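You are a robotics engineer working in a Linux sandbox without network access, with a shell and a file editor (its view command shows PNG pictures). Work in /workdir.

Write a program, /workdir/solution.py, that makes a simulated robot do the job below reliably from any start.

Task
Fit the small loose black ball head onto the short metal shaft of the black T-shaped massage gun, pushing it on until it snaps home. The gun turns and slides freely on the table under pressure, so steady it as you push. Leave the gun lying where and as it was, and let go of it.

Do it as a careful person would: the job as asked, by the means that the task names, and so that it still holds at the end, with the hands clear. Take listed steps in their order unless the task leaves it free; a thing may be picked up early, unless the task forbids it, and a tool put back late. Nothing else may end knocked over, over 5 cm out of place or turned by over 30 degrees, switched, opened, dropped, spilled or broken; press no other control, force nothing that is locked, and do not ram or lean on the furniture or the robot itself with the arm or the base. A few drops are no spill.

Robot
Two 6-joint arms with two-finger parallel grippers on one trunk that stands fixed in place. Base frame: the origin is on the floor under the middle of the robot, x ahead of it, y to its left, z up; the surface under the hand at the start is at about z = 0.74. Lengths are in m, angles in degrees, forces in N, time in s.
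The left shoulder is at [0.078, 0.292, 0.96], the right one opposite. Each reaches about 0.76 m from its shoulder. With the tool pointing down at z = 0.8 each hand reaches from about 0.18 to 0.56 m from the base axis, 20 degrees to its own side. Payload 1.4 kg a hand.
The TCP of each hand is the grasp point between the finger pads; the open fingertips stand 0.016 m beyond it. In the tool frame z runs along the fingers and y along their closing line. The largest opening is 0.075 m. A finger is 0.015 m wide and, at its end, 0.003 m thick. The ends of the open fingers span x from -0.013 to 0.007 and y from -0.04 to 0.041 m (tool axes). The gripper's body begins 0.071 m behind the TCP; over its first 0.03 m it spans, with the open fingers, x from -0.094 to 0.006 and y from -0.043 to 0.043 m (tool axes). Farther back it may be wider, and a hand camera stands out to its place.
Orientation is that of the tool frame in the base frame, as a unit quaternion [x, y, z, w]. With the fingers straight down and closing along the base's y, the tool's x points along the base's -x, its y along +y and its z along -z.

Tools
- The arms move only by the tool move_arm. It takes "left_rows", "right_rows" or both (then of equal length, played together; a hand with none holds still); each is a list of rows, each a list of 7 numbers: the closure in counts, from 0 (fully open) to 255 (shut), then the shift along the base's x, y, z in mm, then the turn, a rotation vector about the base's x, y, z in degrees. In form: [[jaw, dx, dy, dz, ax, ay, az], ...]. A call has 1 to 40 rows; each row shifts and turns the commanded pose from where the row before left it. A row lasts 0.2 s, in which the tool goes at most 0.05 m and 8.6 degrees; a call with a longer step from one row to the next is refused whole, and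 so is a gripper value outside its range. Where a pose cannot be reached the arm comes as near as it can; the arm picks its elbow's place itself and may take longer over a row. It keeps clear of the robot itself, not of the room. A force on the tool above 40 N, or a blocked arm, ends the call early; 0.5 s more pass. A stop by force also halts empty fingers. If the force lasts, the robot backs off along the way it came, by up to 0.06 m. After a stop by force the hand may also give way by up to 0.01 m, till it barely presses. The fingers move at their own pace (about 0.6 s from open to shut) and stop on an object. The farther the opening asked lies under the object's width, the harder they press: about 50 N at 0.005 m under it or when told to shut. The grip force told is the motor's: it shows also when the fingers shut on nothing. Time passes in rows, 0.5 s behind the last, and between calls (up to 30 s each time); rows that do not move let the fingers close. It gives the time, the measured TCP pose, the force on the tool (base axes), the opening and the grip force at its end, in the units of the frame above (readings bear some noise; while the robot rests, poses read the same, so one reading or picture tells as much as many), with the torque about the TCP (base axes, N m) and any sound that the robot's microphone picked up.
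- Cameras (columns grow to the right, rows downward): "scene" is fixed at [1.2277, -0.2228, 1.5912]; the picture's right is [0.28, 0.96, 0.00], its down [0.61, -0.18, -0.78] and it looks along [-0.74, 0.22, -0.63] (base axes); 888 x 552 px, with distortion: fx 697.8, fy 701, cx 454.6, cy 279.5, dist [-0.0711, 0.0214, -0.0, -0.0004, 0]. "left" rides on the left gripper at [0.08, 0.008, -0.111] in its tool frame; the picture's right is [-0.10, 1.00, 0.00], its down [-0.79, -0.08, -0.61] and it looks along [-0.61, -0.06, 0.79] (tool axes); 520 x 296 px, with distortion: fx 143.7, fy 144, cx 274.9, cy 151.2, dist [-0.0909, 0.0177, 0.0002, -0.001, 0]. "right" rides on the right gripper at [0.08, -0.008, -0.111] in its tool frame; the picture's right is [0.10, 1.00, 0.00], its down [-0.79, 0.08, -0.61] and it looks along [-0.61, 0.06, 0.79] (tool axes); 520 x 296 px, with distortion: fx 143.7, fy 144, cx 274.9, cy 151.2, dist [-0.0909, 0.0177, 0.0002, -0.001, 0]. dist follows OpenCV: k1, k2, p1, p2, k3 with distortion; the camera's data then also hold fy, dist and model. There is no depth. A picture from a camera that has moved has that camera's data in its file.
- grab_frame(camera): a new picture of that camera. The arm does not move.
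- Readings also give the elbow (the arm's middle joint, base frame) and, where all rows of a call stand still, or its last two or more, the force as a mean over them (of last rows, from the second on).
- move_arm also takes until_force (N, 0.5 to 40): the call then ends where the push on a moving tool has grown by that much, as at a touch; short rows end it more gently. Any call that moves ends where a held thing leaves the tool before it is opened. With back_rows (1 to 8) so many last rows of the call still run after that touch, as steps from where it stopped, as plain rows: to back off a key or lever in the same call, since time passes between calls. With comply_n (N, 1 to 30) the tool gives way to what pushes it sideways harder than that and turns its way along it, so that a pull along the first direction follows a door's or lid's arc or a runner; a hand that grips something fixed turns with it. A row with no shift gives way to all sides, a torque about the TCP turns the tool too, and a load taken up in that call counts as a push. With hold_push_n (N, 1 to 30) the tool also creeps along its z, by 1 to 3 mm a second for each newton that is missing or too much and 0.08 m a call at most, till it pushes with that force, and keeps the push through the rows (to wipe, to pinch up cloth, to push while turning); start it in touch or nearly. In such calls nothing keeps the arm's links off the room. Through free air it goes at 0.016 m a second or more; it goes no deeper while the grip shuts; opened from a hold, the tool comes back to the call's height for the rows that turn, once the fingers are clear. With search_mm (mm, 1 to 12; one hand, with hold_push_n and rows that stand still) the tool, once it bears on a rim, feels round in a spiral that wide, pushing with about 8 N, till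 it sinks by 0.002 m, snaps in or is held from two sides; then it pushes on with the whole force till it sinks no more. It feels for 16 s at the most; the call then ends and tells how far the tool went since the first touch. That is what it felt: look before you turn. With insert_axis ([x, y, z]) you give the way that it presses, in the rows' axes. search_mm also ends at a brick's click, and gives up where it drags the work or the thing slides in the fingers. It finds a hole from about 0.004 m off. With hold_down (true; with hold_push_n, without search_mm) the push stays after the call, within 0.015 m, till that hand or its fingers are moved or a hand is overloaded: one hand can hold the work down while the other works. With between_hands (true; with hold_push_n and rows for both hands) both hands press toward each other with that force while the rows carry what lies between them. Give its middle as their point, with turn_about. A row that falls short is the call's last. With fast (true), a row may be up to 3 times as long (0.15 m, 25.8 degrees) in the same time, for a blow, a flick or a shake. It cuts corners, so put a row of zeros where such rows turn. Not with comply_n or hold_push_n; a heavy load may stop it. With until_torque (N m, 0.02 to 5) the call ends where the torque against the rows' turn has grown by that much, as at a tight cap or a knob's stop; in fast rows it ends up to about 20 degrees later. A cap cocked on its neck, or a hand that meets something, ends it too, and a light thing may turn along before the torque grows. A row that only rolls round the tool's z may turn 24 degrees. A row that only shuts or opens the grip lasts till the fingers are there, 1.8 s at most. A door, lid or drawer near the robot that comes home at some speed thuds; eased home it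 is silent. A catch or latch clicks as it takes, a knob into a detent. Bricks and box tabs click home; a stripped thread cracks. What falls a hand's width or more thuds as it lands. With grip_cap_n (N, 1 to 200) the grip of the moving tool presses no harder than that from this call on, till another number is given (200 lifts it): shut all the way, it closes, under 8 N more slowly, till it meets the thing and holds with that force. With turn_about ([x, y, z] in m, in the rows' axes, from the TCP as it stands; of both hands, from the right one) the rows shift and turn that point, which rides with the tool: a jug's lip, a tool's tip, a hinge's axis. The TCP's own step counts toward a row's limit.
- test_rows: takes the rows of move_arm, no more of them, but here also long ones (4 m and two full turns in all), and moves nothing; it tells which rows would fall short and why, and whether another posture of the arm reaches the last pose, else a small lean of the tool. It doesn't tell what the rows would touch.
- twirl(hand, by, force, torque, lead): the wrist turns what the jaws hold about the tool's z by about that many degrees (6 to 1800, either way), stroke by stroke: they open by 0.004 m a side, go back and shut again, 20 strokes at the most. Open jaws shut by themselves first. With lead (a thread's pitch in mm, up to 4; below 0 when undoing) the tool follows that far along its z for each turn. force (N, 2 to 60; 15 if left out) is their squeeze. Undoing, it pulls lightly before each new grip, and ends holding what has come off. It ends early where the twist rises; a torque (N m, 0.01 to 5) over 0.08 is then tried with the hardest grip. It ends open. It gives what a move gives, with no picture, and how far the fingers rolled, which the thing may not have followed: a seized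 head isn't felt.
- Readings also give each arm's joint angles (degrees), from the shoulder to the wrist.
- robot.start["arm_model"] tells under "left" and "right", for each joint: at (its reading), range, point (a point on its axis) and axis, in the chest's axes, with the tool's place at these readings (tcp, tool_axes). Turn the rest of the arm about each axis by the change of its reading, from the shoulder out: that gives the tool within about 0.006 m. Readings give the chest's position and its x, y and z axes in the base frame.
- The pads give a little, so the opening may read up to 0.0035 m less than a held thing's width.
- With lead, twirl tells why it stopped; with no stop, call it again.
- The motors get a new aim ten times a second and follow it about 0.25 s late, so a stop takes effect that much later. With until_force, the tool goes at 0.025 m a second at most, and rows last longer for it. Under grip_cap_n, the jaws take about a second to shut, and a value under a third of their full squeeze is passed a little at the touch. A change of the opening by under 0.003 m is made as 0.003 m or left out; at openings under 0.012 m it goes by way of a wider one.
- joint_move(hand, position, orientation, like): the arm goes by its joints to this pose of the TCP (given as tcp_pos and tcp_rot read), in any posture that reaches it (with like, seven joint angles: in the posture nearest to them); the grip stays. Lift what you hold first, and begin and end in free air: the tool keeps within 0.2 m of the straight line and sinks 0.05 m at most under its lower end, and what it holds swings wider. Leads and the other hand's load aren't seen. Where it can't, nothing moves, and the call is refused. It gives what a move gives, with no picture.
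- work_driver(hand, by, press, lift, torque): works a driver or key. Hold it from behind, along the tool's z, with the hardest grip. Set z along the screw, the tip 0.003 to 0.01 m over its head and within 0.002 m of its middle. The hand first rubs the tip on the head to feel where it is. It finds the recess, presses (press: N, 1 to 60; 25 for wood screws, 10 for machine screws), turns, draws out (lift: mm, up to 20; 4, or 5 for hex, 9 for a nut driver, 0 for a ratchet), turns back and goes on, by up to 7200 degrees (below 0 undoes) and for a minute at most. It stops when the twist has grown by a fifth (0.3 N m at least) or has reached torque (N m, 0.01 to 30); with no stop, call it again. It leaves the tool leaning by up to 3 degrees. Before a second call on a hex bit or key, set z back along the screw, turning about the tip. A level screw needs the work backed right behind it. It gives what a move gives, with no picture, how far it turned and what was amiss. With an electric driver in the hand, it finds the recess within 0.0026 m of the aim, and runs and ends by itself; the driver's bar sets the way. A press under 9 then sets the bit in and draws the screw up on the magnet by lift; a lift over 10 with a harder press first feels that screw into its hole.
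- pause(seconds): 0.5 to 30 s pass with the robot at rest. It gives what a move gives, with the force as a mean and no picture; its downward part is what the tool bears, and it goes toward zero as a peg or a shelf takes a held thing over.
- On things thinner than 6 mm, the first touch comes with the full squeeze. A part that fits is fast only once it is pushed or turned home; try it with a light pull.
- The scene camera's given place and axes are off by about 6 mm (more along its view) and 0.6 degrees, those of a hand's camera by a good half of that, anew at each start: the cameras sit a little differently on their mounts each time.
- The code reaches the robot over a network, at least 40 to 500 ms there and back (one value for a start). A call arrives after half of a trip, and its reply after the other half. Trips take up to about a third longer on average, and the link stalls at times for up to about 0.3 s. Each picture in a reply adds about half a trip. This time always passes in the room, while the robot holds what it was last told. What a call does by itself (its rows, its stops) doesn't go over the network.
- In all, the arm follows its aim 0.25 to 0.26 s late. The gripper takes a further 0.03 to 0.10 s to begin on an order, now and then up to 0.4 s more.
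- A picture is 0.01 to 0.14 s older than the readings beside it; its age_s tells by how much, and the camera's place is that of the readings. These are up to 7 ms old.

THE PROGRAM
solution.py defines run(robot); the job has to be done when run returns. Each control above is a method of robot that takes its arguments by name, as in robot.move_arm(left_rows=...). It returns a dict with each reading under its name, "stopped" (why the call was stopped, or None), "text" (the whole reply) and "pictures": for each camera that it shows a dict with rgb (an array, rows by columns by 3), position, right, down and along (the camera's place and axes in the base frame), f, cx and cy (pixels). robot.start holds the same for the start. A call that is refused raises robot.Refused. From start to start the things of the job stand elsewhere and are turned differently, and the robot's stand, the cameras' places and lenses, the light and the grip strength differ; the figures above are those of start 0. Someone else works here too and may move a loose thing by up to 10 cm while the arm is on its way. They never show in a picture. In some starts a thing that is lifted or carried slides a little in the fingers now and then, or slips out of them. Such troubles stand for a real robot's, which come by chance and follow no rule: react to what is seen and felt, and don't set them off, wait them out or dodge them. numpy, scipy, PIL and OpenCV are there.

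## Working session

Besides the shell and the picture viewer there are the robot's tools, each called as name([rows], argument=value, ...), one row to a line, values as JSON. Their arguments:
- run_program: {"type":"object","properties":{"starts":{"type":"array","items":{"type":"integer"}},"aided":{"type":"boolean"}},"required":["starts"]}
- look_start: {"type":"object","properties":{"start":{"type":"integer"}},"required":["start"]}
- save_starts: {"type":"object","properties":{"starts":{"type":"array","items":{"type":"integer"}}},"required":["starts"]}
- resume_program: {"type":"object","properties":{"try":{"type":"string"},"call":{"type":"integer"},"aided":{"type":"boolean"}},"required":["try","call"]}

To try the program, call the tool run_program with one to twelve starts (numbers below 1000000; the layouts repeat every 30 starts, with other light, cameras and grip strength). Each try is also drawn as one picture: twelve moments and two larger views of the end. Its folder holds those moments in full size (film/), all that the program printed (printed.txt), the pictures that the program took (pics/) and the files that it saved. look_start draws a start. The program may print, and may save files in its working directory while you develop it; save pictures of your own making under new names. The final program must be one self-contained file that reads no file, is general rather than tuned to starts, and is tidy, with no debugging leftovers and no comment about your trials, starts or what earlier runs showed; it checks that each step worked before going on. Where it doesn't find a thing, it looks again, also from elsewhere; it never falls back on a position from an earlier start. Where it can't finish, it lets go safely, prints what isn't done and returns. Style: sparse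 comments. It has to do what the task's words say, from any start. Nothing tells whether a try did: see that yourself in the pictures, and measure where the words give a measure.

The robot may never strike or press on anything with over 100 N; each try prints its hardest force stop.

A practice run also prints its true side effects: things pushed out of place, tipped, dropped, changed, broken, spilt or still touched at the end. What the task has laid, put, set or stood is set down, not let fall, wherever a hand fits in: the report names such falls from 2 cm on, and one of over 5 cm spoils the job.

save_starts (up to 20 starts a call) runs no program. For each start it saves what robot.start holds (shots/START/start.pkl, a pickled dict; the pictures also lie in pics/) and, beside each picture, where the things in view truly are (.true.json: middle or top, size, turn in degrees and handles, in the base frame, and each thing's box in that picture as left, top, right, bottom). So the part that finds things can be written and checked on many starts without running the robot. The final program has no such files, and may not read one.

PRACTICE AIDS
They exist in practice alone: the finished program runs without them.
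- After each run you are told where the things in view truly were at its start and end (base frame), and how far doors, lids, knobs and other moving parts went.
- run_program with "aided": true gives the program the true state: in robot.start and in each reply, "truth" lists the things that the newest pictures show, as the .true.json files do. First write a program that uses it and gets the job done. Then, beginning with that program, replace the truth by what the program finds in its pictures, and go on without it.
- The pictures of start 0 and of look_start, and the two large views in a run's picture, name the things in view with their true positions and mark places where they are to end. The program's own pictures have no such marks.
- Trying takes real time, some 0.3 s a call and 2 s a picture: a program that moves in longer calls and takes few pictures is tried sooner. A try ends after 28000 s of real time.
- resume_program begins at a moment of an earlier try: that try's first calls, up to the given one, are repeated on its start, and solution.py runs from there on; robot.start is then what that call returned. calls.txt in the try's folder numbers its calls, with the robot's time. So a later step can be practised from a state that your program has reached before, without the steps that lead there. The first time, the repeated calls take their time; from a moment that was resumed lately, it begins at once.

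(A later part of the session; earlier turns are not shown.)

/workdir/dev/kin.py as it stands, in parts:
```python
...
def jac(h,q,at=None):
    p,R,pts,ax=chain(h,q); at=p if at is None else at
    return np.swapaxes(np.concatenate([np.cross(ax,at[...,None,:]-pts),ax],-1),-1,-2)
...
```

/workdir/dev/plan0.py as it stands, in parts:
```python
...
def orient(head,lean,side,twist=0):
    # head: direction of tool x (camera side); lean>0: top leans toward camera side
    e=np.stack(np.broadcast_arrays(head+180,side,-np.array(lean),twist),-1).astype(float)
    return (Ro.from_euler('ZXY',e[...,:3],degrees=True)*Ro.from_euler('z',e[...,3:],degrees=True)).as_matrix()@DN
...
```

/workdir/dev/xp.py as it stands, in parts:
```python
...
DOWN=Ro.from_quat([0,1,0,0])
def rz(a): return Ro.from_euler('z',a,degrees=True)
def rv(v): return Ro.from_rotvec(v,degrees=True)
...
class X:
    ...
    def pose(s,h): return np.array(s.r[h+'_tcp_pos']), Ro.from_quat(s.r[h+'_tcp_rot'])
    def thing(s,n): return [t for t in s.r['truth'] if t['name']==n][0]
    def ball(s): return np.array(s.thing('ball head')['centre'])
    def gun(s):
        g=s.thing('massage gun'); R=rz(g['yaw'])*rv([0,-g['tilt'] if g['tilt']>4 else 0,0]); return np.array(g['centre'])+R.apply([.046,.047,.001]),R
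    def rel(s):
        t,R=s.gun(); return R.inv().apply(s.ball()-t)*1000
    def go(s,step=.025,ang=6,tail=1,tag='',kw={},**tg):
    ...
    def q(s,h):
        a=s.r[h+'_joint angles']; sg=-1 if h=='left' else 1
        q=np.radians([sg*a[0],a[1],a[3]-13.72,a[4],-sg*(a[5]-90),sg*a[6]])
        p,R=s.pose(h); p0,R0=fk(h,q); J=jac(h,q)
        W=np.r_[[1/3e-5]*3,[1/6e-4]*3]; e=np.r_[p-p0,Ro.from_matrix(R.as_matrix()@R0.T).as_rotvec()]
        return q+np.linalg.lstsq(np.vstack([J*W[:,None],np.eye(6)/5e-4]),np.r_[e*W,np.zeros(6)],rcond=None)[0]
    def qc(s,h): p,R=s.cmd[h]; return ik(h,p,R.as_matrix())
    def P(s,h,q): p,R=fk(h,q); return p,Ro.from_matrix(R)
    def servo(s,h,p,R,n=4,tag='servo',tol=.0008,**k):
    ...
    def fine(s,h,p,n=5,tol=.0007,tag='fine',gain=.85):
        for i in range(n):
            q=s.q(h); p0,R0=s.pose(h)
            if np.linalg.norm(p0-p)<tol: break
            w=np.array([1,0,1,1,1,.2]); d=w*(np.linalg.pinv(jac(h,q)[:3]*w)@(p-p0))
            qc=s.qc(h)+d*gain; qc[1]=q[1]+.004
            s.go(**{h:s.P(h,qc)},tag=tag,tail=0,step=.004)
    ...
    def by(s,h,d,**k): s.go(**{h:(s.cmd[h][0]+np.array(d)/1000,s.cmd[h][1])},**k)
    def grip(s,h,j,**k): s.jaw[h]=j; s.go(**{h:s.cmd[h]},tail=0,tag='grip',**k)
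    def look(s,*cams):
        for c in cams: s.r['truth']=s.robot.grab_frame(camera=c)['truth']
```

run_program(starts=[1,31,61,91], aided=true)

```text
start 1: the program ran to its end; ended at 53 s after 41 calls; force stops 0; side effects: mate cup was pushed out of place; gun head is still touched; picture: runs/018_start1/film.png
truly, at the start (base frame, m): massage gun middle [0.363, 0.012, 0.76], turned -71.0 degrees; ball head middle [0.37, -0.11, 0.755], turned -90.0 degrees; mate cup middle [0.558, -0.267, 0.788], turned -90.0 degrees; flask cup middle [0.558, -0.365, 0.972], turned -70.0 degrees; vacuum flask middle [0.558, -0.365, 0.857], turned -70.0 degrees; flat side panel middle [0.615, 0.219, 0.74], its own corners [[0.509, 0.277, 0.74], [0.507, 0.165, 0.74], [0.722, 0.161, 0.74], [0.724, 0.273, 0.74]], 100% lying open; phone middle [0.647, -0.12, 0.79], turned -130.0 degrees; flat side panel middle [0.676, 0.211, 0.741], its own corners [[0.572, 0.273, 0.741], [0.565, 0.162, 0.741], [0.78, 0.148, 0.74], [0.787, 0.26, 0.74]], 100% lying open; inner tier steel tube middle [0.567, 0.502, 0.951], turned -164.0 degrees; panel sleeve middle [0.566, 0.506, 0.951], turned -164.0 degrees; inner tier side panel middle [0.566, 0.506, 0.85], its own corners [[0.55, 0.56, 0.758], [0.582, 0.452, 0.758], [0.582, 0.452, 0.942], [0.55, 0.56, 0.942]], 5% lying open; pen middle [0.55, -0.46, 0.745], turned -30.0 degrees; carton lid middle [0.733, -0.188, 0.795], turned to -0.0 degrees (shut 0.0, open 170.0); panel sleeve middle [0.566, 0.506, 0.748], turned -164.0 degrees; green carton middle [0.733, -0.188, 0.767], turned -130.0 degrees; black case middle [0.695, -0.366, 0.767], turned -130.0 degrees
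truly, at the end (base frame, m): massage gun middle [0.393, -0.061, 0.76], turned -55.0 degrees; ball head middle [0.481, -0.135, 0.759], turned 110.0 degrees; phone middle [0.647, -0.12, 0.79], turned -130.0 degrees; mate cup middle [0.609, -0.275, 0.788], turned -95.0 degrees; green carton middle [0.733, -0.188, 0.767], turned -130.0 degrees; carton lid middle [0.733, -0.188, 0.795], turned to -0.0 degrees (shut 0.0, open 170.0); loose steel tube middle [0.741, -0.022, 0.745], turned -92.0 degrees; loose steel tube middle [0.729, 0.003, 0.745], turned -90.0 degrees; loose steel tube middle [0.775, -0.042, 0.745], turned -92.0 degrees; loose steel tube middle [0.77, -0.01, 0.745], turned -92.0 degrees; flask cup middle [0.558, -0.365, 0.972], turned -70.0 degrees; pen middle [0.55, -0.46, 0.745], turned -30.0 degrees; flat side panel middle [0.615, 0.219, 0.74], its own corners [[0.509, 0.277, 0.74], [0.507, 0.165, 0.74], [0.722, 0.161, 0.74], [0.724, 0.273, 0.74]], 100% lying open; instruction leaflet middle [0.796, -0.286, 0.794], its own corners [[0.831, -0.159, 0.804], [0.678, -0.344, 0.806], [0.763, -0.413, 0.8], [0.913, -0.228, 0.779]], 100% lying open; flat side panel middle [0.676, 0.211, 0.741], its own corners [[0.572, 0.273, 0.741], [0.565, 0.162, 0.741], [0.78, 0.148, 0.74], [0.787, 0.26, 0.74]], 100% lying open; blue tub middle [0.932, -0.172, 0.777], turned -90.0 degrees
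truly, parts that move: carton lid turns from 0 (shut) to 170 (open) degrees: -0 at the start, -0 to -0 on the way, -0 at the end
: p[ 484.7 -143.6  767.3] e[ 6.9 -6.5  2.3] r[-0.7 -1.3 -0.4] F[-0.7 -2.1  1.5] g28.2 
   REL [27.2  0.1  3. ] [0.412, -0.089, 0.76] -67.0 1 110.0 7
  43.0 F4 l: p[380.4 -23.2 758. ] e[10.3 -2.6 14.7] r[-0.5 -3.   0.8] F[-1.6  1.4  5.7] g0.0 r: p[ 478.  -134.3  767.7] e[ 5.5 -4.7  0.3] r[-1.1 -1.2 -0.1] F[-2.  -1.3  0.4] g28.2 
   REL [28.5 -0.2  3. ] [0.404, -0.08, 0.76] -66.0 1 111.0 9
  44.8 F7 l: p[380.1 -24.  757.7] e[12.   3.  17.3] r[ 0.5 -3.4  1.4] F[-0.3  0.1  7.2] g0.0 r: p[ 470.5 -124.1  770.3] e[ 5.9 -5.5 -0.9] r[-0.9 -1.4 -0.3] F[-1.3 -1.2  0.8] g28.2 
   REL [26.9 -2.5  6. ] [0.398, -0.072, 0.76] -64.0 1 111.0 11
  46.5 F10 l: p[379.4 -25.  757.8] e[13.4  8.3 20.3] r[ 1.8 -3.8  2.2] F[-2.5  3.8  8.6] g0.0 r: p[ 462.1 -113.   773.5] e[ 5.4 -5.1 -1.7] r[-1.3 -1.5 -0.1] F[-2.4 -1.8  0.6] g28.2 
   REL [26.2 -5.   9. ] [0.39, -0.063, 0.76] -62.0 1 112.0 13
  48.5 F14 l: p[379.2 -25.4 757.5] e[16.2 16.3 23.6] r[ 3.5 -4.2  3.2] F[-5.6  8.6 11.7] g0.0 r: p[ 460.2 -109.4  775.1] e[ 13.9 -15.2  -5.9] r[-3.2 -3.2 -0.8] F[ 4.3 -4.3  0.1] g28.2 
   REL [25.2 -5.3 11. ] [0.389, -0.062, 0.76] -61.0 1 112.0 14
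  50.4 F18 l: p[378.6 -26.1 757.2] e[18.7 24.  26.7] r[ 5.  -4.8  4.4] F[-4.6  8.1 14.8] g0.0 r: p[456.  -95.8 780.1] e[ 19.9 -14.7  -7. ] r[-2.6 -4.7 -1.5] F[ 6.2 -4.3 -0.6] g28.2 
   REL [ 14.1 -13.4  16. ] [0.393, -0.061, 0.76] -55.0 1 112.0 17
clock: 50.4
left_tcp_pos: [0.3786, -0.0261, 0.7572]
left_tcp_rot: [0.984, 0.138, 0.089, 0.069]
left_wrist_force: [-4.9, 5.8, 15.0]
left_mean force: [-4.59, 8.1, 14.85]
left_ft_torque: [0.05, -0.11, 0.11]
left_finger_gap: 0.0
left_grasp_force: 45.8
left_joint angles: [52.6, 42.9, 0.0, 102.8, 22.3, 94.9, -112.0]
left_elbow: [0.181, 0.141, 1.153]
right_tcp_pos: [0.456, -0.0958, 0.7801]
right_tcp_rot: [0.539, 0.781, 0.155, -0.274]
right_wrist_force: [6.7, -4.1, 0.3]
right_mean force: [6.19, -4.29, -0.6]
right_ft_torque: [-0.06, -0.01, -0.03]
right_finger_gap: 0.0282
right_grasp_force: 60.5
right_joint angles: [10.2, 62.1, 0.0, 71.1, 58.2, 54.9, 75.9]
right_elbow: [0.3091, -0.2549, 1.0841]
left joints allow a turn about the tool's z of: [0.0, -100.0]
right joints allow a turn about the tool's z of: [40.0, -200.0]
chest position: [-0.0002, 0.0002, 0.9599]
chest axes: [[1.0, 0.0, 0.0002], [0.0, 1.0, -0.0001], [-0.0002, 0.0001, 1.0]]
  53.1 unload l: p[380.5 -22.9 758.5] e[  7.8 -10.8  11. ] r[-1.8 -2.3 -0.6] F[-1.3  1.6  4. ] g0.0 r: p[ 482.2 -142.8  762.9] e[-0.9  2.1  0.1] r[0.4 0.2 0.2] F[-5.   0.5 -0.5] g28.2

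start 31: the program ran to its end; ended at 53 s after 43 calls; force stops 0; side effects: gun head is still touched; massage gun is still touched; picture: runs/018_start31/film.png
truly, at the start (base frame, m): massage gun middle [0.363, 0.012, 0.76], turned -71.0 degrees; ball head middle [0.37, -0.11, 0.755], turned -90.0 degrees; mate cup middle [0.558, -0.267, 0.788], turned -90.0 degrees; flask cup middle [0.558, -0.365, 0.972], turned -70.0 degrees; vacuum flask middle [0.558, -0.365, 0.857], turned -70.0 degrees; phone middle [0.647, -0.12, 0.79], turned -130.0 degrees; flat side panel middle [0.615, 0.219, 0.74], its own corners [[0.509, 0.277, 0.74], [0.507, 0.165, 0.74], [0.722, 0.161, 0.74], [0.724, 0.273, 0.74]], 100% lying open; pen middle [0.55, -0.46, 0.745], turned -30.0 degrees; carton lid middle [0.733, -0.188, 0.795], turned to -0.0 degrees (shut 0.0, open 170.0); flat side panel middle [0.676, 0.211, 0.741], its own corners [[0.572, 0.273, 0.741], [0.565, 0.162, 0.741], [0.78, 0.148, 0.74], [0.787, 0.26, 0.74]], 100% lying open; black case middle [0.695, -0.366, 0.767], turned -130.0 degrees; green carton middle [0.733, -0.188, 0.767], turned -130.0 degrees
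truly, at the end (base frame, m): massage gun middle [0.364, 0.014, 0.76], turned -70.0 degrees; ball head middle [0.434, -0.04, 0.763], turned -160.0 degrees; phone middle [0.647, -0.12, 0.79], turned -130.0 degrees; mate cup middle [0.558, -0.267, 0.788], turned -90.0 degrees; loose steel tube middle [0.729, 0.003, 0.745], turned -90.0 degrees; loose steel tube middle [0.741, -0.022, 0.745], turned -92.0 degrees; flat side panel middle [0.615, 0.219, 0.74], its own corners [[0.509, 0.277, 0.74], [0.507, 0.165, 0.74], [0.722, 0.161, 0.74], [0.724, 0.273, 0.74]], 100% lying open; green carton middle [0.733, -0.188, 0.767], turned -130.0 degrees; carton lid middle [0.733, -0.188, 0.795], turned to -0.0 degrees (shut 0.0, open 170.0); loose steel tube middle [0.77, -0.01, 0.745], turned -92.0 degrees; loose steel tube middle [0.775, -0.042, 0.745], turned -92.0 degrees; flat side panel middle [0.676, 0.211, 0.741], its own corners [[0.572, 0.273, 0.741], [0.565, 0.162, 0.741], [0.78, 0.148, 0.74], [0.787, 0.26, 0.74]], 100% lying open; vacuum flask middle [0.558, -0.365, 0.857], turned -70.0 degrees; black case middle [0.695, -0.366, 0.767], turned -130.0 degrees
truly, parts that move: carton lid turns from 0 (shut) to 170 (open) degrees: -0 at the start, -0 to -0 on the way, -0 at the end
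 g28.3 
  34.1 fine r: p[432.4 -43.7 763.1] e[-1.2  0.9  5.6] r[ 1.5  1.  -0.4] F[ 3.  -0.4  1.8] g28.3 
  34.9 fine r: p[432.3 -43.6 763. ] e[-1.   0.8  6.5] r[ 1.7  1.2 -0.4] F[ 4.2 -0.6  2. ] g28.3 
rel [28.5  0.3  2. ]
{'name': 'ball head', 'centre': [0.433, -0.045, 0.763], 'size': [0.03, 0.03, 0.03], 'yaw': -160.0, 'tilt': 6, 'foot_top_z': [0.746, 0.78]}
  36.5 F2 l: p[364.3  23.9 766.8] e[-4.3  8.8 -6.5] r[1.5 1.1 0.8] F[ 0.2 -0.9  0.1] g36.5 r: p[431.8 -42.9 763.3] e[ 2.4 -5.9  3.9] r[ 0.2  0.6 -0.9] F[-0.8 -3.4  1.8] g28.3 
   REL [28.5  0.3  2. ] [0.364, 0.01, 0.76] -71.0 1 -160.0 6
  38.1 F4 l: p[363.9  23.6 766.6] e[-3.4 13.2 -5.3] r[2.3 0.8 1.6] F[-2.9  5.1  0.2] g36.5 r: p[431.5 -42.  763.5] e[  6.1 -12.2   1. ] r[-1.1  0.1 -1.5] F[ 0.3 -4.8  1.6] g28.3 
   REL [27.5  0.7  2. ] [0.364, 0.01, 0.76] -71.0 1 -160.0 6
  39.8 F7 l: p[362.8  23.7 766.2] e[-2.5 20.3 -3.7] r[3.6 0.6 3.1] F[-2.   4.8  1.9] g36.5 r: p[431.1 -40.2 763.5] e[ 11.9 -21.1  -3.8] r[-3.1 -0.9 -2.3] F[ 1.7 -7.   1.9] g28.3 
   REL [28.3 -0.6  2. ] [0.364, 0.011, 0.76] -70.0 1 -160.0 6
  41.6 F10 l: p[362.6  23.7 766. ] e[-0.6 27.3 -2. ] r[4.8 0.2 4.3] F[-2.3  5.3  5. ] g36.5 r: p[431.2 -39.1 763.7] e[ 18.4 -30.3  -8.6] r[-5.1 -1.7 -3.4] F[ 4.9 -8.6  1.5] g28.3 
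   REL [27.4 -0.3  2. ] [0.364, 0.011, 0.76] -70.0 1 -160.0 6
  43.6 F14 l: p[362.3  23.6 765.8] e[ 2.1 36.5  0.1] r[ 6.4 -0.4  6.1] F[-2.3  6.6  8.1] g36.5 r: p[430.1 -37.5 763.8] e[ 26.  -42.  -15.4] r[-7.7 -2.8 -4.6] F[  3.3 -12.4   1.8] g28.3 
   REL [27.4 -0.3  2. ] [0.364, 0.011, 0.76] -70.0 1 -160.0 6
  45.5 F18 l: p[362.2  23.8 765.9] e[ 5.1 45.9  2.2] r[ 8.1 -0.8  8. ] F[-3.1  7.3 10.7] g36.5 r: p[430.  -35.8 764.4] e[ 35.  -52.9 -22. ] r[-10.3  -4.1  -5.9] F[  7.3 -14.9   0.5] g28.3 
   REL [27.4 -0.3  2. ] [0.364, 0.012, 0.76] -70.0 1 -160.0 7
  47.7 F22 l: p[361.8  24.7 765.4] e[ 8.1 56.   3.4] r[ 9.6 -1.2 10.2] F[-3.5  9.1 13.3] g36.5 r: p[429.8 -32.9 764.5] e[ 44.1 -62.1 -29.4] r[-12.8  -5.7  -7. ] F[  6.5 -17.9   0.4] g28.3 
   REL [27.6 -0.3  2. ] [0.364, 0.013, 0.76] -69.0 1 -160.0 7
  49.7 F26 l: p[361.5  24.8 765.2] e[11.3 65.2  4.7] r[11.3 -1.7 12. ] F[-5.7 11.1 16.9] g36.5 r: p[429.3 -31.4 764.9] e[ 53.2 -72.  -36.8] r[-15.2  -7.   -8.2] F[ 11.3 -20.3   0.5] g28.3 
   REL [27.6 -0.3  2. ] [0.364, 0.014, 0.76] -69.0 1 -160.0 7
  53.1 unload l: p[363.7  28.1 766.7] e[-6.1  8.3 -8.1] r[1.2 1.7 1.2] F[-0.7  3.2  0.5] g36.5 r: p[433.8 -40.1 763.1] e[0.5 4.3 6.6] r[ 1.6 -0.3 -0.2] F[-1.4 -0.1  2. ] g28.3

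start 61: the program crashed; ended at 51 s after 30 calls; force stops 0; side effects: massage gun was pushed out of place; massage gun is still touched; picture: runs/018_start61/film.png
truly, at the start (base frame, m): massage gun middle [0.363, 0.012, 0.76], turned -71.0 degrees; ball head middle [0.37, -0.11, 0.755], turned -90.0 degrees; mate cup middle [0.558, -0.267, 0.788], turned -90.0 degrees; flask cup middle [0.558, -0.365, 0.972], turned -70.0 degrees; vacuum flask middle [0.558, -0.365, 0.857], turned -70.0 degrees; phone middle [0.647, -0.12, 0.79], turned -130.0 degrees; flat side panel middle [0.615, 0.219, 0.74], its own corners [[0.509, 0.277, 0.74], [0.507, 0.165, 0.74], [0.722, 0.161, 0.74], [0.724, 0.273, 0.74]], 100% lying open; flat side panel middle [0.676, 0.211, 0.741], its own corners [[0.572, 0.273, 0.741], [0.565, 0.162, 0.741], [0.78, 0.148, 0.74], [0.787, 0.26, 0.74]], 100% lying open
truly, at the end (base frame, m): massage gun middle [0.36, 0.016, 0.779], turned -72.0 degrees; ball head middle [0.387, -0.121, 0.754], turned -103.0 degrees; flat side panel middle [0.615, 0.219, 0.74], its own corners [[0.509, 0.277, 0.74], [0.507, 0.165, 0.74], [0.722, 0.161, 0.74], [0.724, 0.273, 0.74]], 100% lying open; phone middle [0.647, -0.12, 0.79], turned -130.0 degrees; mate cup middle [0.558, -0.267, 0.788], turned -90.0 degrees; flat side panel middle [0.676, 0.211, 0.741], its own corners [[0.572, 0.273, 0.741], [0.565, 0.162, 0.741], [0.78, 0.148, 0.74], [0.787, 0.26, 0.74]], 100% lying open; loose steel tube middle [0.729, 0.003, 0.745], turned -90.0 degrees; loose steel tube middle [0.741, -0.022, 0.745], turned -92.0 degrees; loose steel tube middle [0.77, -0.01, 0.745], turned -92.0 degrees; rack shelf middle [0.786, 0.476, 0.85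], turned -164.0 degrees; loose steel tube middle [0.775, -0.042, 0.745], turned -92.0 degrees; carton lid middle [0.733, -0.188, 0.795], turned to -0.0 degrees (shut 0.0, open 170.0); green carton middle [0.733, -0.188, 0.767], turned -130.0 degrees
truly, parts that move: carton lid turns from 0 (shut) to 170 (open) degrees: -0 at the start, -0 to -0 on the way, -0 at the end
4 770. ] e[-2.7  2.2 -5.1] r[0.7 1.  0.2] F[-0.6 -0.8 -1.8] g75.0 
  23.6 grip l: p[368.1  21.8 770.8] e[-2.2  2.6 -4.3] r[0.9 1.  0.2] F[-0.4  0.8 -0.1] g36.5 
  25.2  l: p[363.2  35.  783.1] e[-0.1 -0.7 -2. ] r[ 1.5 -0.1  0.1] F[ 2.  -3.5 -3. ] g36.5 
{'name': 'massage gun', 'centre': [0.36, 0.016, 0.779], 'size': [0.118, 0.136, 0.042], 'yaw': -72.0, 'tilt': 21, 'foot_top_z': [0.736, 0.821]}
  27.2  r: p[433.3 -60.1 848.2] e[ 0.9 -5.4  6.9] r[ 0.4 -4.8  5.2] F[-4.9 -1.8  0.9] g0.0 
  28.9 servo r: p[471.8  13.7 906.2] e[ 1.1 -5.4 10.5] r[ 1.  -4.8  5.2] F[-3.6 -2.1 -0.1] g0.0 
  29.9 servo r: p[480.9  17.3 903.8] e[ 0.6 -2.9 11.5] r[ 1.3 -4.3  5.1] F[-0.5  0.4  1.3] g0.0 
  35.6 fine r: p[507.1  83.4 964.8] e[ 1.2 -6.2  1.2] r[-0.9 -4.3  4.1] F[-6.6 -4.1 -2. ] g0.0 
  37.2 fine r: p[518.2  96.9 966. ] e[ 0.2 -4.7  2.8] r[-0.6 -4.1  4.3] F[-1.4 -1.6 -1.1] g0.0 
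  38.0 fine r: p[521.5  97.9 961.6] e[ 0.5 -4.  -1. ] r[-1.  -4.2  4.1] F[4.7 2.7 1.1] g0.0 
rel [ 74.5 -63.7 -74. ]
  43.5 fine r: p[ 543.7  166.7 1035.4] e[ 0.9 -4.8  6.6] r[-2.  -4.7  2.6] F[-5.  -3.8 -1.1] g0.0 
  45.2 fine r: p[ 557.2  177.3 1031.8] e[ 1.5 -4.4 11.1] r[-2.3 -5.1  2.6] F[7.4 5.1 3.4] g0.0 
  46.1 fine r: p[ 560.7  179.4 1021.3] e[ 2.3 -4.2  6.1] r[-3.  -4.7  2.5] F[-0.4  0.5  0.1] g0.0 
rel [ 74.5 -63.7 -74. ]
  51.1 fine r: p[ 562.7  231.5 1089.2] e[ 0.3 -4.3  7.2] r[-4.7 -3.9 -0.1] F[-5.7 -7.  -1.2] g0.0 
Traceback (most recent call last):
  File "solution.py", line 15, in run
    align(x,Rb); push(x)
    ~~~~~^^^^^^
  File "/workdir/dev/ex1.py", line 19, in align
    x.fine('right',x.pose('right')[0]+G.apply(np.array([gx,0,0])-x.rel())/1000,n=3); print('rel',x.rel())
    ~~~~~~^^^^^^^^^^^^^^^^^^^^^^^^^^^^^^^^^^^^^^^^^^^^^^^^^^^^^^^^^^^^^^^^^^^^^^^^^
  File "/workdir/dev/xp.py", line 65, in fine
    s.go(**{h:s.P(h,qc)},tag=tag,tail=0,step=.004)
    ~~~~^^^^^^^^^^^^^^^^^^^^^^^^^^^^^^^^^^^^^^^^^^
  File "/workdir/dev/xp.py", line 37, in go
    s.r=s.robot.move_arm(**a,**kw); s.say(tag,tg)
        ~~~~~~~~~~~~~~~~^^^^^^^^^^
Refused: the rows must be a list of 1 to 40 entries

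start 91: the program ran to its end; ended at 80 s after 57 calls; force stops 0; side effects: gun head is still touched; massage gun is still touched; picture: runs/018_start91/film.png
truly, at the start (base frame, m): massage gun middle [0.363, 0.012, 0.76], turned -71.0 degrees; ball head middle [0.37, -0.11, 0.755], turned -90.0 degrees; flask cup middle [0.558, -0.365, 0.972], turned -70.0 degrees; mate cup middle [0.558, -0.267, 0.788], turned -90.0 degrees; vacuum flask middle [0.558, -0.365, 0.857], turned -70.0 degrees; phone middle [0.647, -0.12, 0.79], turned -130.0 degrees; pen middle [0.55, -0.46, 0.745], turned -30.0 degrees; carton lid middle [0.733, -0.188, 0.795], turned to -0.0 degrees (shut 0.0, open 170.0); green carton middle [0.733, -0.188, 0.767], turned -130.0 degrees; black case middle [0.695, -0.366, 0.767], turned -130.0 degrees
truly, at the end (base frame, m): massage gun middle [0.354, 0.068, 0.76], turned -67.0 degrees; ball head middle [0.422, 0.016, 0.759], turned 55.0 degrees; phone middle [0.647, -0.12, 0.79], turned -130.0 degrees; flat side panel middle [0.615, 0.219, 0.74], its own corners [[0.509, 0.277, 0.74], [0.507, 0.165, 0.74], [0.722, 0.161, 0.74], [0.724, 0.273, 0.74]], 100% lying open; loose steel tube middle [0.729, 0.003, 0.745], turned -90.0 degrees; mate cup middle [0.558, -0.267, 0.788], turned -90.0 degrees; flat side panel middle [0.676, 0.211, 0.741], its own corners [[0.572, 0.273, 0.741], [0.565, 0.162, 0.741], [0.78, 0.148, 0.74], [0.787, 0.26, 0.74]], 100% lying open; loose steel tube middle [0.741, -0.022, 0.745], turned -92.0 degrees; loose steel tube middle [0.77, -0.01, 0.745], turned -92.0 degrees; loose steel tube middle [0.775, -0.042, 0.745], turned -92.0 degrees; green carton middle [0.733, -0.188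, 0.767], turned -130.0 degrees; carton lid middle [0.733, -0.188, 0.795], turned to -0.0 degrees (shut 0.0, open 170.0)
truly, parts that move: carton lid turns from 0 (shut) to 170 (open) degrees: -0 at the start, -0 to -0 on the way, -0 at the end
 g27.7 
  59.8 fine r: p[425.   10.4 762.2] e[ 3.3 -1.   2.2] r[-0.3 -0.7 -0. ] F[-2.4 -0.8  1.9] g27.7 
  60.7 fine r: p[425.1  10.3 762.2] e[ 2.8 -1.2  1.2] r[-0.4 -0.7  0. ] F[-2.9 -2.5  2.9] g27.7 
rel [28.1 -0.6 -1. ]
{'name': 'ball head', 'centre': [0.426, 0.01, 0.76], 'size': [0.03, 0.03, 0.03], 'yaw': 55.0, 'tilt': 61, 'foot_top_z': [0.735, 0.785]}
  62.4 F2 l: p[358.3  79.9 768.8] e[-4.8  9.7 -3.7] r[1.8 0.8 1.1] F[-1.4  2.6  0. ] g36.4 r: p[424.8  10.9 762.2] e[ 6.2 -8.3 -2.4] r[-1.7 -0.9 -0.7] F[-3.6 -3.6  1.2] g27.7 
   REL [27.2 -0.3 -1. ] [0.358, 0.065, 0.76] -71.0 1 55.0 61
  64.1 F4 l: p[358.   79.5 768.6] e[-4.1 14.  -2.9] r[2.7 0.6 1.8] F[-1.6  4.1  1.1] g36.4 r: p[424.4  11.7 762.3] e[  9.6 -15.   -6. ] r[-3.3 -1.3 -1.4] F[-2.5 -5.1  1. ] g27.7 
   REL [27.2 -0.3 -1. ] [0.358, 0.065, 0.76] -71.0 1 55.0 61
  66.0 F7 l: p[357.3  79.5 768.3] e[-3.1 21.  -1.8] r[3.9 0.3 3.5] F[-3.   6.5  2.7] g36.4 r: p[423.9  13.4 762.4] e[ 15.1 -24.4 -11.7] r[-5.2 -1.8 -2.3] F[-0.7 -7.7  1. ] g27.7 
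   REL [27.1 -1.2 -1. ] [0.358, 0.065, 0.76] -70.0 1 55.0 61
  67.9 F10 l: p[356.6  79.7 768.3] e[-2.  28.2 -0.6] r[5.1 0.  5.3] F[-2.6  6.7  4.1] g36.4 r: p[423.7  15.3 762.5] e[ 21.2 -33.2 -17.6] r[-7.2 -2.5 -3.3] F[ -0.8 -10.1   0.7] g27.7 
   REL [28.2 -1.6 -1. ] [0.357, 0.066, 0.76] -69.0 1 55.0 61
  70.0 F14 l: p[355.1  80.  768.1] e[-0.9 37.8  0.6] r[ 6.8 -0.2  8. ] F[-3.1 10.7  8.2] g36.4 r: p[422.6  18.3 763. ] e[ 28.9 -44.  -25.3] r[-9.9 -3.1 -4.6] F[ -2.  -14.1   1.1] g27.7 
   REL [28.4 -1.6 -1. ] [0.356, 0.067, 0.76] -68.0 1 55.0 61
  72.1 F18 l: p[354.1  80.6 768.1] e[ 0.8 47.7  1.7] r[ 8.6 -0.7 10.7] F[-3.1 11.6 10.5] g36.4 r: p[422.3  21.3 763.2] e[ 37.8 -54.1 -33.7] r[-12.   -4.2  -6.3] F[  4.3 -14.4   0.3] g27.7 
   REL [27.4 -2.1 -1. ] [0.356, 0.068, 0.76] -67.0 1 55.0 61
  74.2 F22 l: p[352.7  81.5 767.8] e[ 2.3 57.8  2.3] r[10.5 -0.8 13.7] F[-3.9 13.7 12.9] g36.4 r: p[421.9  25.1 763.3] e[ 47.1 -62.7 -42.4] r[-14.4  -5.2  -7.8] F[  9.1 -15.5  -0.4] g27.7 
   REL [26.7 -1.7 -1. ] [0.355, 0.069, 0.76] -66.0 1 55.0 61
  76.3 F26 l: p[351.1  82.6 767.5] e[ 3.9 68.   2.6] r[12.4 -1.  16.6] F[-4.3 16.3 17. ] g36.4 r: p[421.   28.9 764. ] e[ 56.3 -70.6 -50.8] r[-16.8  -6.6  -9.2] F[  8.5 -17.6  -1.2] g27.7 
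   REL [27.  -1.6 -1. ] [0.354, 0.071, 0.76] -65.0 1 56.0 62
  80.2 unload l: p[353.7  83.2 769.1] e[-10.5   8.3  -4.4] r[2.1 1.3 3.9] F[-2.3  2.8  0.6] g36.4 r: p[422.5  14.2 760.7] e[ 0.2  2.7 -0.3] r[ 0.2 -0.3  0.3] F[-1.  -0.1  0. ] g27.7
```

```bash
cd /workdir; cut -c1-330 runs/018_start61/printed.txt | head -12; echo; grep -n -E "g2[0-9]\.[0-9]" runs/018_start91/printed.txt | cut -c1-130 | head -24
```

```text
   3.5  r: p[ 366.4 -108.7  814.4] e[-2.4 -2.   8.7] r[2.1 2.  3.5] F[-2.4 -3.7  0.3] g75.0 {'right hand out of reach, approached as far as the arm can': 'row 14 (row 14: joint 6 at its end (1 is at the shoulder); short by 0.008 m and 4.0 degrees)'}
   4.9 servo r: p[ 372.8 -103.5  760.3] e[-1.1 -3.9  9.8] r[1.9 2.9 3.9] F[ 0.2 -1.7  1.4] g75.0 
   6.7 fine r: p[378.  -99.1 773. ] e[-2.6 -6.7  1.8] r[0.4 2.9 4.5] F[ 1.3  0.2 -2.4] g75.0 
   7.4 fine r: p[378.  -99.1 773. ] e[-1.2 -6.2  0.4] r[-2.9  3.3  6. ] F[ 0.3  0.6 -1.7] g75.0 {'right hand out of reach, approached as far as the arm can': 'row 1 (row 1: joint 6 at its end (1 is at the shoulder); short by 0.004 m and 4.0 degrees)'}
   8.6 grip r: p[380.4 -97.1 777.4] e[ 1.2 -4.2  4.8] r[-2.2  2.6  6. ] F[ 1.2  1.8 -0.8] g0.0 
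ball in tool [-2.8 -4.5 33.7] {'name': 'ball head', 'centre': [0.387, -0.121, 0.754], 'size': [0.03, 0.03, 0.03], 'yaw': -103.0, 'tilt': 48, 'foot_top_z': [0.729, 0.779]}
   9.8  r: p[378.5 -99.  813. ] e[-0.7 -6.1  0.4] r[-2.5  3.   5.9] F[-1.1 -0.8 -1.5] g0.0 
  13.0  r: p[ 370.  -164.   812.2] e[ 0.  -4.   7.2] r[ 0.3 -4.4  4.9] F[-3.6  0.1  1.1] g0.0 
  19.1  l: p[364.1  24.6 841. ] e[ 0.4 -3.5  4.2] r[-0.1 -0.3  0.3] F[ 1.8 -2.1  1.2] g75.0 
  20.8 servo l: p[362.1  30.2 763.6] e[ 1.7 -4.9  7.1] r[-0.2 -0.6  0.1] F[-1.7 -1.1  3.7] g75.0 
  21.9 servo l: p[367.6  21.4 770. ] e[-2.7  2.2 -5.1] r[0.7 1.  0.2] F[-0.6 -0.8 -1.8] g75.0 
  23.6 grip l: p[368.1  21.8 770.8] e[-2.2  2.6 -4.3] r[0.9 1.  0.2] F[-0.4  0.8 -0.1] g36.5 

5:   9.0 grip r: p[ 372.3 -108.5  759.6] e[-0.3  0.5  0.3] r[-0.3 -0.3  0.3] F[ 0.  -0.1  0.5] g24.8 
7:  10.6  r: p[ 368.3 -109.7  792.6] e[-4.3 -0.7 -6.7] r[-0.4  0.4  0.1] F[ 0.5 -0.4 -2.6] g24.8 
8:  15.2  r: p[ 372.6 -109.1  786.6] e[2.6 0.9 1.6] r[ 0.8 -0.2 -0.5] F[-1.5 -1.4  0.9] g24.8 
9:  16.8 servo r: p[ 370.  -112.8  764.6] e[3.9 2.4 7.2] r[ 0.8 -0.8 -0.4] F[2.  1.5 3.1] g24.8 
16:  29.9 grip r: p[ 355.1 -103.4  757. ] e[-0.3 -0.6  0.4] r[-0.2  0.1  0. ] F[-2.3 -0.9  1. ] g24.8 
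18:  31.5  r: p[ 354.  -104.2  791.3] e[-1.4 -1.4 -5.3] r[-0.3  0.6 -0. ] F[-0.2  0.7 -1.5] g24.8 
19:  33.0  r: p[ 367.4 -158.8  801. ] e[-2.6  1.2 -4. ] r[ 0.2  0.5 -0.2] F[-2.8  0.9 -1.9] g24.8 
24:  46.6  r: p[436.8 -19.7 788.3] e[-0.1  0.2  2.3] r[ 0.1 -0.7  0.3] F[-1.2 -0.8  0.9] g24.8 
25:  48.2 servo r: p[429.3   0.7 759.2] e[3.8 1.4 4. ] r[ 0.1 -0.9  0.1] F[2.  0.2 0.1] g26.6 
26:  49.3 servo r: p[428.5  -0.9 758.8] e[ 0.9  1.5 -6.7] r[-0.5 -0.5  0.3] F[ 3.   1.2 -1.4] g27.7 
27:  50.5 fine r: p[426.5  -1.  759.5] e[2.  0.2 0.2] r[-0.4 -1.   0.1] F[-3.5 -1.1 -0.3] g27.7 
28:  51.5 fine r: p[427.7   1.1 761.9] e[ 1.  -0.9 -0. ] r[-0.6 -0.6  0.2] F[-3.  -1.1  1. ] g27.7 
29:  52.5 fine r: p[429.5   2.9 762.8] e[ 1.4 -0.6  0.1] r[-0.4 -0.6  0.1] F[-4.4 -1.9  2.3] g27.7 
31:  53.4 fine r: p[428.4   4.2 763.4] e[ 2.2 -2.3  0.7] r[-0.2 -0.4 -0. ] F[-2.1  0.3 -0.1] g27.7 
32:  54.3 fine r: p[426.4   7.2 763.5] e[ 1.1 -1.1  1.5] r[-0.1 -0.2 -0. ] F[-4.1 -1.8  1.1] g27.7 
33:  55.2 fine r: p[426.5   7.  763.4] e[ 0.5 -0.7  2. ] r[-0. -0.  0.] F[-3.5 -1.3  1.8] g27.7 
35:  56.1 fine r: p[428.3   8.3 763.1] e[ 2.2 -0.6  1.8] r[ 0.1 -0.4 -0.1] F[-2.1 -1.5  2.2] g27.7 
36:  57.0 fine r: p[428.2   8.6 763.2] e[ 3.5 -0.4  1.9] r[ 0.1 -0.8 -0.1] F[1.1 0.5 1.4] g27.7 
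37:  58.0 fine r: p[426.    8.  762.8] e[ 2.5 -0.9  0.9] r[-0.3 -0.6  0. ] F[-3.  -1.6  0.4] g27.7 
39:  58.9 fine r: p[426.    9.1 762. ] e[ 3.1 -1.7  0.6] r[-0.3 -0.4 -0.1] F[-7.8 -3.2  2.3] g27.7 
40:  59.8 fine r: p[425.   10.4 762.2] e[ 3.3 -1.   2.2] r[-0.3 -0.7 -0. ] F[-2.4 -0.8  1.9] g27.7 
41:  60.7 fine r: p[425.1  10.3 762.2] e[ 2.8 -1.2  1.2] r[-0.4 -0.7  0. ] F[-2.9 -2.5  2.9] g27.7 
44:  62.4 F2 l: p[358.3  79.9 768.8] e[-4.8  9.7 -3.7] r[1.8 0.8 1.1] F[-1.4  2.6  0. ] g36.4 r: p[424.8  10.9 762.2] e[ 6.2 -8.3 
46:  64.1 F4 l: p[358.   79.5 768.6] e[-4.1 14.  -2.9] r[2.7 0.6 1.8] F[-1.6  4.1  1.1] g36.4 r: p[424.4  11.7 762.3] e[  9.6 -15.
```

```bash
cd /workdir; cat > dev/ex1.py <<'EOF'
from xp import *
from plan0 import *
import sys
OUT=sys.stdout; sys.stdout=open('log.txt','w',buffering=1)
def tell(*a): print(*a); print(*a,file=OUT)
def setup(x,H=(90,-10,10),B=(180,-25,0)):
    t,G=x.gun()
    Rh=G*Ro.from_matrix(orient(*H)[0]); ph=t+G.apply([-.06,-.04,0])-Rh.apply([0,0,.006])
    Rb=G*Ro.from_matrix(orient(*B)[0])
    return ph,Rh,Rb
def pick(x,R):
    for k in range(3):
        x.look('scene','right'); ball=x.ball(); p=ball-R.apply([-.002,0,.003])
        x.go(right=(p+[0,0,.05],R),tail=6); x.look('right')
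        if np.linalg.norm(x.ball()-ball)<.002: break
    x.servo('right',p+[0,0,.002],R,n=1,tol=.002); x.fine('right',p,n=2,tol=.0015)
    x.grip('right',255); x.look('right'); tell('ball in tool',x.pose('right')[1].inv().apply(x.ball()-x.pose('right')[0])*1000,x.thing('ball head')['yaw'],x.thing('ball head')['tilt'])
    x.by('right',[0,0,40])
def hold(x,**k):
    for i in range(4):
        ph,Rh,Rb=setup(x,**k); x.go(left=(ph+[0,0,.04],Rh),tail=10); x.look('left')
        if np.linalg.norm(setup(x,**k)[0]-ph)<.002: break
    x.servo('left',ph,Rh,n=2,tol=.002); x.grip('left',255); x.look('left')
def align(x,Rb):
    t,G=x.gun(); x.go(right=(t+G.apply([.06,0,0])+[0,0,.025],Rb)); x.look('right')
    x.servo('right',x.pose('right')[0]+G.apply(np.array([40,0,0])-x.rel())/1000,Rb,n=2)
    for gx in(35,32,32,32,32,32,32,32):
        t,G=x.gun()
        x.fine('right',x.pose('right')[0]+G.apply(np.array([gx,0,0])-x.rel())/1000,n=1,tol=0); print('rel',x.rel())
        if gx<33 and x.rel()[0]<33.5 and np.hypot(*x.rel()[1:])<.8: break
    tell('aligned',x.rel(),x.thing('ball head')['yaw'],x.thing('ball head')['tilt'],x.thing('massage gun')['yaw'],x.thing('massage gun')['tilt'])
def push(x,fs=(1,2,4,7,10,14,18,22),ff=(.5,.7)):
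    t,G=x.gun(); ax=G.apply([1,0,0]); at=t+ax*.028
    q0={h:x.qc(h) for h in x.cmd}
    d={h:sg*jac(h,x.q(h),at)[:3].T@ax/K for h,sg in(('left',1),('right',-1))}
    dn=jac('left',x.q('left'))[:3].T@[0,0,-1]/K
    o=''
    for f in fs:
        x.go(tag=f'F{f}',tail=2,step=.004,left=x.P('left',q0['left']+d['left']*f*ff[0]+dn*f*ff[1]),right=x.P('right',q0['right']+d['right']*f)); o+=f' {f}:{x.rel()}'
        if x.rel()[0]<24: print(x.r['text']); break
    tell(o); x.look('left','right')
    x.go(tag='unload',step=.01,left=x.P('left',q0['left']+d['left']*8*ff[0]+dn*8*ff[1]),right=x.P('right',q0['right']+d['right']*3))
    if x.rel()[0]>24:
        x.r=x.robot.move_arm(right_rows=[[255,0,0,0,0,0,0]]*15,insert_axis=list(-ax),hold_push_n=15,search_mm=3); print(x.r['text']); tell('search',x.rel())
def put(x,p,R):
    x.go(right=(p+[0,0,.03],R)); x.look('right')
    x.servo('right',x.pose('right')[0]+p-x.ball(),R,n=2,tol=.002); x.fine('right',x.pose('right')[0]+p-x.ball()-[0,0,.001],n=2)
    x.grip('right',0); x.by('right',[0,0,50])
EOF
cat > solution.py <<'EOF'
import sys,os; sys.path.insert(0,'/workdir/dev')
from ex1 import *
def run(robot):
    mode=int(os.getcwd().split('start')[-1])//30
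    x=X(robot); home=x.ball(); ph,Rh,Rb=setup(x); t,G=x.gun()
    if mode==0: pick(x,rz(161)*Rb); T=rz(-161)
    if mode==1: pick(x,DOWN)
    x.go(right=(home+[-.03,-.1,.07],Rb if mode==0 else DOWN))
    hold(x); ph,Rh,Rb=setup(x)
    if mode==1:
        for a in range(4):
            t,G=x.gun(); piv=t+G.apply([-.105,0,-.021]); T=rv(G.apply([0,-17,0])); p,R=x.pose('left')
            x.go(left=(piv+T.apply(p-piv),T*R)); x.look('left'); print(x.thing('massage gun'))
        t,G=x.gun(); Rb=rv(G.apply([0,90-x.thing('massage gun')['tilt'],0]))*DOWN
        x.go(right=(home+[0,-.05,.17],Rb))
    align(x,Rb); push(x,ff=(.5,.7) if mode==0 else (.2,0))
EOF
```

```text
(no output)
```

run_program(starts=[1,31], aided=true)

```text
start 1: the program ran to its end; ended at 70 s after 35 calls; force stops 0; side effects: gun head is still touched; massage gun is still touched; picture: runs/019_start1/film.png
truly, at the start (base frame, m): massage gun middle [0.363, 0.012, 0.76], turned -71.0 degrees; ball head middle [0.37, -0.11, 0.755], turned -90.0 degrees; mate cup middle [0.558, -0.267, 0.788], turned -90.0 degrees; flask cup middle [0.558, -0.365, 0.972], turned -70.0 degrees; vacuum flask middle [0.558, -0.365, 0.857], turned -70.0 degrees; flat side panel middle [0.615, 0.219, 0.74], its own corners [[0.509, 0.277, 0.74], [0.507, 0.165, 0.74], [0.722, 0.161, 0.74], [0.724, 0.273, 0.74]], 100% lying open; phone middle [0.647, -0.12, 0.79], turned -130.0 degrees; flat side panel middle [0.676, 0.211, 0.741], its own corners [[0.572, 0.273, 0.741], [0.565, 0.162, 0.741], [0.78, 0.148, 0.74], [0.787, 0.26, 0.74]], 100% lying open; inner tier steel tube middle [0.567, 0.502, 0.951], turned -164.0 degrees; panel sleeve middle [0.566, 0.506, 0.951], turned -164.0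 degrees; inner tier side panel middle [0.566, 0.506, 0.85], its own corners [[0.55, 0.56, 0.758], [0.582, 0.452, 0.758], [0.582, 0.452, 0.942], [0.55, 0.56, 0.942]], 5% lying open; pen middle [0.55, -0.46, 0.745], turned -30.0 degrees; carton lid middle [0.733, -0.188, 0.795], turned to -0.0 degrees (shut 0.0, open 170.0); panel sleeve middle [0.566, 0.506, 0.748], turned -164.0 degrees; green carton middle [0.733, -0.188, 0.767], turned -130.0 degrees; black case middle [0.695, -0.366, 0.767], turned -130.0 degrees
truly, at the end (base frame, m): massage gun middle [0.363, 0.017, 0.76], turned -69.0 degrees; ball head middle [0.429, -0.037, 0.76], turned 108.0 degrees; phone middle [0.647, -0.12, 0.79], turned -130.0 degrees; mate cup middle [0.558, -0.267, 0.788], turned -90.0 degrees; loose steel tube middle [0.729, 0.003, 0.745], turned -90.0 degrees; flat side panel middle [0.615, 0.219, 0.74], its own corners [[0.509, 0.277, 0.74], [0.507, 0.165, 0.74], [0.722, 0.161, 0.74], [0.724, 0.273, 0.74]], 100% lying open; loose steel tube middle [0.741, -0.022, 0.745], turned -92.0 degrees; green carton middle [0.733, -0.188, 0.767], turned -130.0 degrees; carton lid middle [0.733, -0.188, 0.795], turned to -0.0 degrees (shut 0.0, open 170.0); loose steel tube middle [0.77, -0.01, 0.745], turned -92.0 degrees; loose steel tube middle [0.775, -0.042, 0.745], turned -92.0 degrees; flat side panel middle [0.676, 0.211, 0.741], its own corners [[0.572, 0.273, 0.741], [0.565, 0.162, 0.741], [0.78, 0.148, 0.74], [0.787, 0.26, 0.74]], 100% lying open; flask cup middle [0.558, -0.365, 0.972], turned -70.0 degrees; black case middle [0.695, -0.366, 0.767], turned -130.0 degrees; instruction leaflet middle [0.796, -0.286, 0.794], its own corners [[0.831, -0.159, 0.804], [0.678,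 -0.344, 0.806], [0.763, -0.413, 0.8], [0.913, -0.228, 0.779]], 100% lying open
truly, parts that move: carton lid turns from 0 (shut) to 170 (open) degrees: -0 at the start, -0 to -0 on the way, -0 at the end
ball in tool [0.9 2.7 8.5] -90.0 18
aligned [32.6 -0.   0. ] 112.0 17 -71.0 1
 1:[28.8 -1.9  0. ] 2:[27.8 -1.6  0. ] 4:[27.8 -1.6  0. ] 7:[27.8 -1.6  0. ] 10:[26.9 -1.2  0. ] 14:[26.9 -1.2  0. ] 18:[26.9 -1.2  0. ] 22:[27.7 -2.5  0. ]
search [28.1 -4.7 -1. ]

start 31: the program ran to its end; ended at 78 s after 47 calls; force stops 0; side effects: massage gun was pushed out of place; gun head is still touched; massage gun is still touched; picture: runs/019_start31/film.png
truly, at the start (base frame, m): massage gun middle [0.363, 0.012, 0.76], turned -71.0 degrees; ball head middle [0.37, -0.11, 0.755], turned -90.0 degrees; mate cup middle [0.558, -0.267, 0.788], turned -90.0 degrees; flask cup middle [0.558, -0.365, 0.972], turned -70.0 degrees; vacuum flask middle [0.558, -0.365, 0.857], turned -70.0 degrees; phone middle [0.647, -0.12, 0.79], turned -130.0 degrees; flat side panel middle [0.615, 0.219, 0.74], its own corners [[0.509, 0.277, 0.74], [0.507, 0.165, 0.74], [0.722, 0.161, 0.74], [0.724, 0.273, 0.74]], 100% lying open; pen middle [0.55, -0.46, 0.745], turned -30.0 degrees; carton lid middle [0.733, -0.188, 0.795], turned to -0.0 degrees (shut 0.0, open 170.0); flat side panel middle [0.676, 0.211, 0.741], its own corners [[0.572, 0.273, 0.741], [0.565, 0.162, 0.741], [0.78, 0.148, 0.74], [0.787, 0.26, 0.74]], 100% lying open; black case middle [0.695, -0.366, 0.767], turned -130.0 degrees; green carton middle [0.733, -0.188, 0.767], turned -130.0 degrees
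truly, at the end (base frame, m): massage gun middle [0.288, 0.01, 0.776], turned -61.0 degrees; ball head middle [0.336, 0.005, 0.846], turned -43.0 degrees; phone middle [0.647, -0.12, 0.79], turned -130.0 degrees; mate cup middle [0.558, -0.267, 0.788], turned -90.0 degrees; flat side panel middle [0.615, 0.219, 0.74], its own corners [[0.509, 0.277, 0.74], [0.507, 0.165, 0.74], [0.722, 0.161, 0.74], [0.724, 0.273, 0.74]], 100% lying open; loose steel tube middle [0.729, 0.003, 0.745], turned -90.0 degrees; flat side panel middle [0.676, 0.211, 0.741], its own corners [[0.572, 0.273, 0.741], [0.565, 0.162, 0.741], [0.78, 0.148, 0.74], [0.787, 0.26, 0.74]], 100% lying open; loose steel tube middle [0.741, -0.022, 0.745], turned -92.0 degrees; vacuum flask middle [0.558, -0.365, 0.857], turned -70.0 degrees; carton lid middle [0.733, -0.188, 0.795], turned to -0.0 degrees (shut 0.0, open 170.0); loose steel tube middle [0.77, -0.01, 0.745], turned -92.0 degrees
truly, parts that move: carton lid turns from 0 (shut) to 170 (open) degrees: -0 at the start, -0 to -0 on the way, -0 at the end
ball in tool [-2.2  2.   1.2] -90.0 7
aligned [44.2  1.1 57. ] -46.0 64 -61.0 18
 1:[40.8 -0.5 57. ] 2:[36.9 -1.7 58.3] 4:[26.7 -3.9 60.5] 7:[ 11.4 -11.3  63.4]
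search [ 1.9 -7.4 57. ]
```

```bash
cd /workdir; cut -c1-300 runs/019_start31/log.txt | sed -n 8,26p
```

```text
  20.4  l: p[309.3  22.1 805.2] e[ 3.1 -1.1 -1.6] r[ 0.2  0.3 -0. ] F[ 2.7 -2.8 -1.4] g75.0 
  23.5  l: p[292.3  16.4 808.7] e[0.7 0.4 1.9] r[-0.5  0.  -0.1] F[-0.6  2.9  0.7] g75.0 
  24.7 servo l: p[291.   17.2 765.4] e[ 1.5 -1.3  4.6] r[-0.9 -0.2  0.1] F[0.7 1.  2.1] g75.0 
  25.9 grip l: p[291.6  16.6 765.3] e[ 2.1 -1.9  4.5] r[-1.  -0.3  0.2] F[-0.6  2.   2.4] g36.5 
  27.6  l: p[288.2  25.  776.6] e[ 1.3  0.3 -0.5] r[ 0.7 -0.1 -0.1] F[ 1.6 -4.4 -1.5] g36.5 
{'name': 'massage gun', 'centre': [0.289, 0.008, 0.775], 'size': [0.118, 0.136, 0.042], 'yaw': -61.0, 'tilt': 16, 'foot_top_z': [0.736, 0.814]}
  28.5  l: p[287.6  25.7 777.1] e[  5.4 -10.2  -8.4] r[13.6  7.5 -0.1] F[ 0.6 -2.8 -1.8] g36.5 {'left hand out of reach, approached as far as the arm can': "row 1 (row 1: the arm would meet the robot's body; short by 0.004 m and 4.0 degrees)"}
{'name': 'massage gun', 'centre': [0.288, 0.009, 0.776], 'size': [0.118, 0.136, 0.042], 'yaw': -61.0, 'tilt': 18, 'foot_top_z': [0.736, 0.816]}
  29.6  l: p[287.6  25.8 777.1] e[  6.2 -11.1  -8.6] r[14.9  8.2 -0. ] F[ 1.8 -2.8 -2.4] g36.5 
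{'name': 'massage gun', 'centre': [0.288, 0.009, 0.776], 'size': [0.118, 0.136, 0.042], 'yaw': -61.0, 'tilt': 18, 'foot_top_z': [0.736, 0.816]}
  30.7  l: p[287.6  25.8 777.1] e[  6.2 -11.1  -8.6] r[14.9  8.2 -0. ] F[ 0.5 -2.8 -2.6] g36.5 
{'name': 'massage gun', 'centre': [0.288, 0.009, 0.776], 'size': [0.118, 0.136, 0.042], 'yaw': -61.0, 'tilt': 18, 'foot_top_z': [0.736, 0.816]}
  33.3  r: p[ 361.8 -169.2  902.2] e[ -8.2  -9.2 -22.8] r[-13.9  -8.    0.1] F[-2.9  0.5 -0.4] g25.2 {'right hand out of reach, approached as far as the arm can': 'row 10 (row 10: joint 4 at its end (1 is at the shoulder); short by 0.006 m and 3.0 degrees)'}
  35.3  r: p[371.2 -67.4 815.1] e[ -6.6 -11.3 -19.6] r[-13.4  -8.1  -0.1] F[-7.8  0.3  1.6] g25.2 
  36.6 servo r: p[363.8 -48.2 782.3] e[ -4.  -10.7 -19.3] r[-13.5  -8.3  -0. ] F[ 1.2 -0.9  0.4] g27.3 
  37.6 servo r: p[364.5 -50.2 781.7] e[ -6.8  -8.5 -19.9] r[-13.6  -8.    0.4] F[0.9 0.  0.5] g28.1 
  43.2 fine r: p[388.9 -36.1 869. ] e[ -7.2 -10.3 -26.7] r[-14.2  -6.6  -2.9] F[ 5.1  0.  -2.1] g28.1 
rel [65.3 20.  58.5]
  45.1 fine r: p[376.3 -29.7 893.7] e[ -6.7 -10.8 -24.6] r[-11.1  -7.4  -6. ] F[ 6.6  1.  -1. ] g28.1 
```

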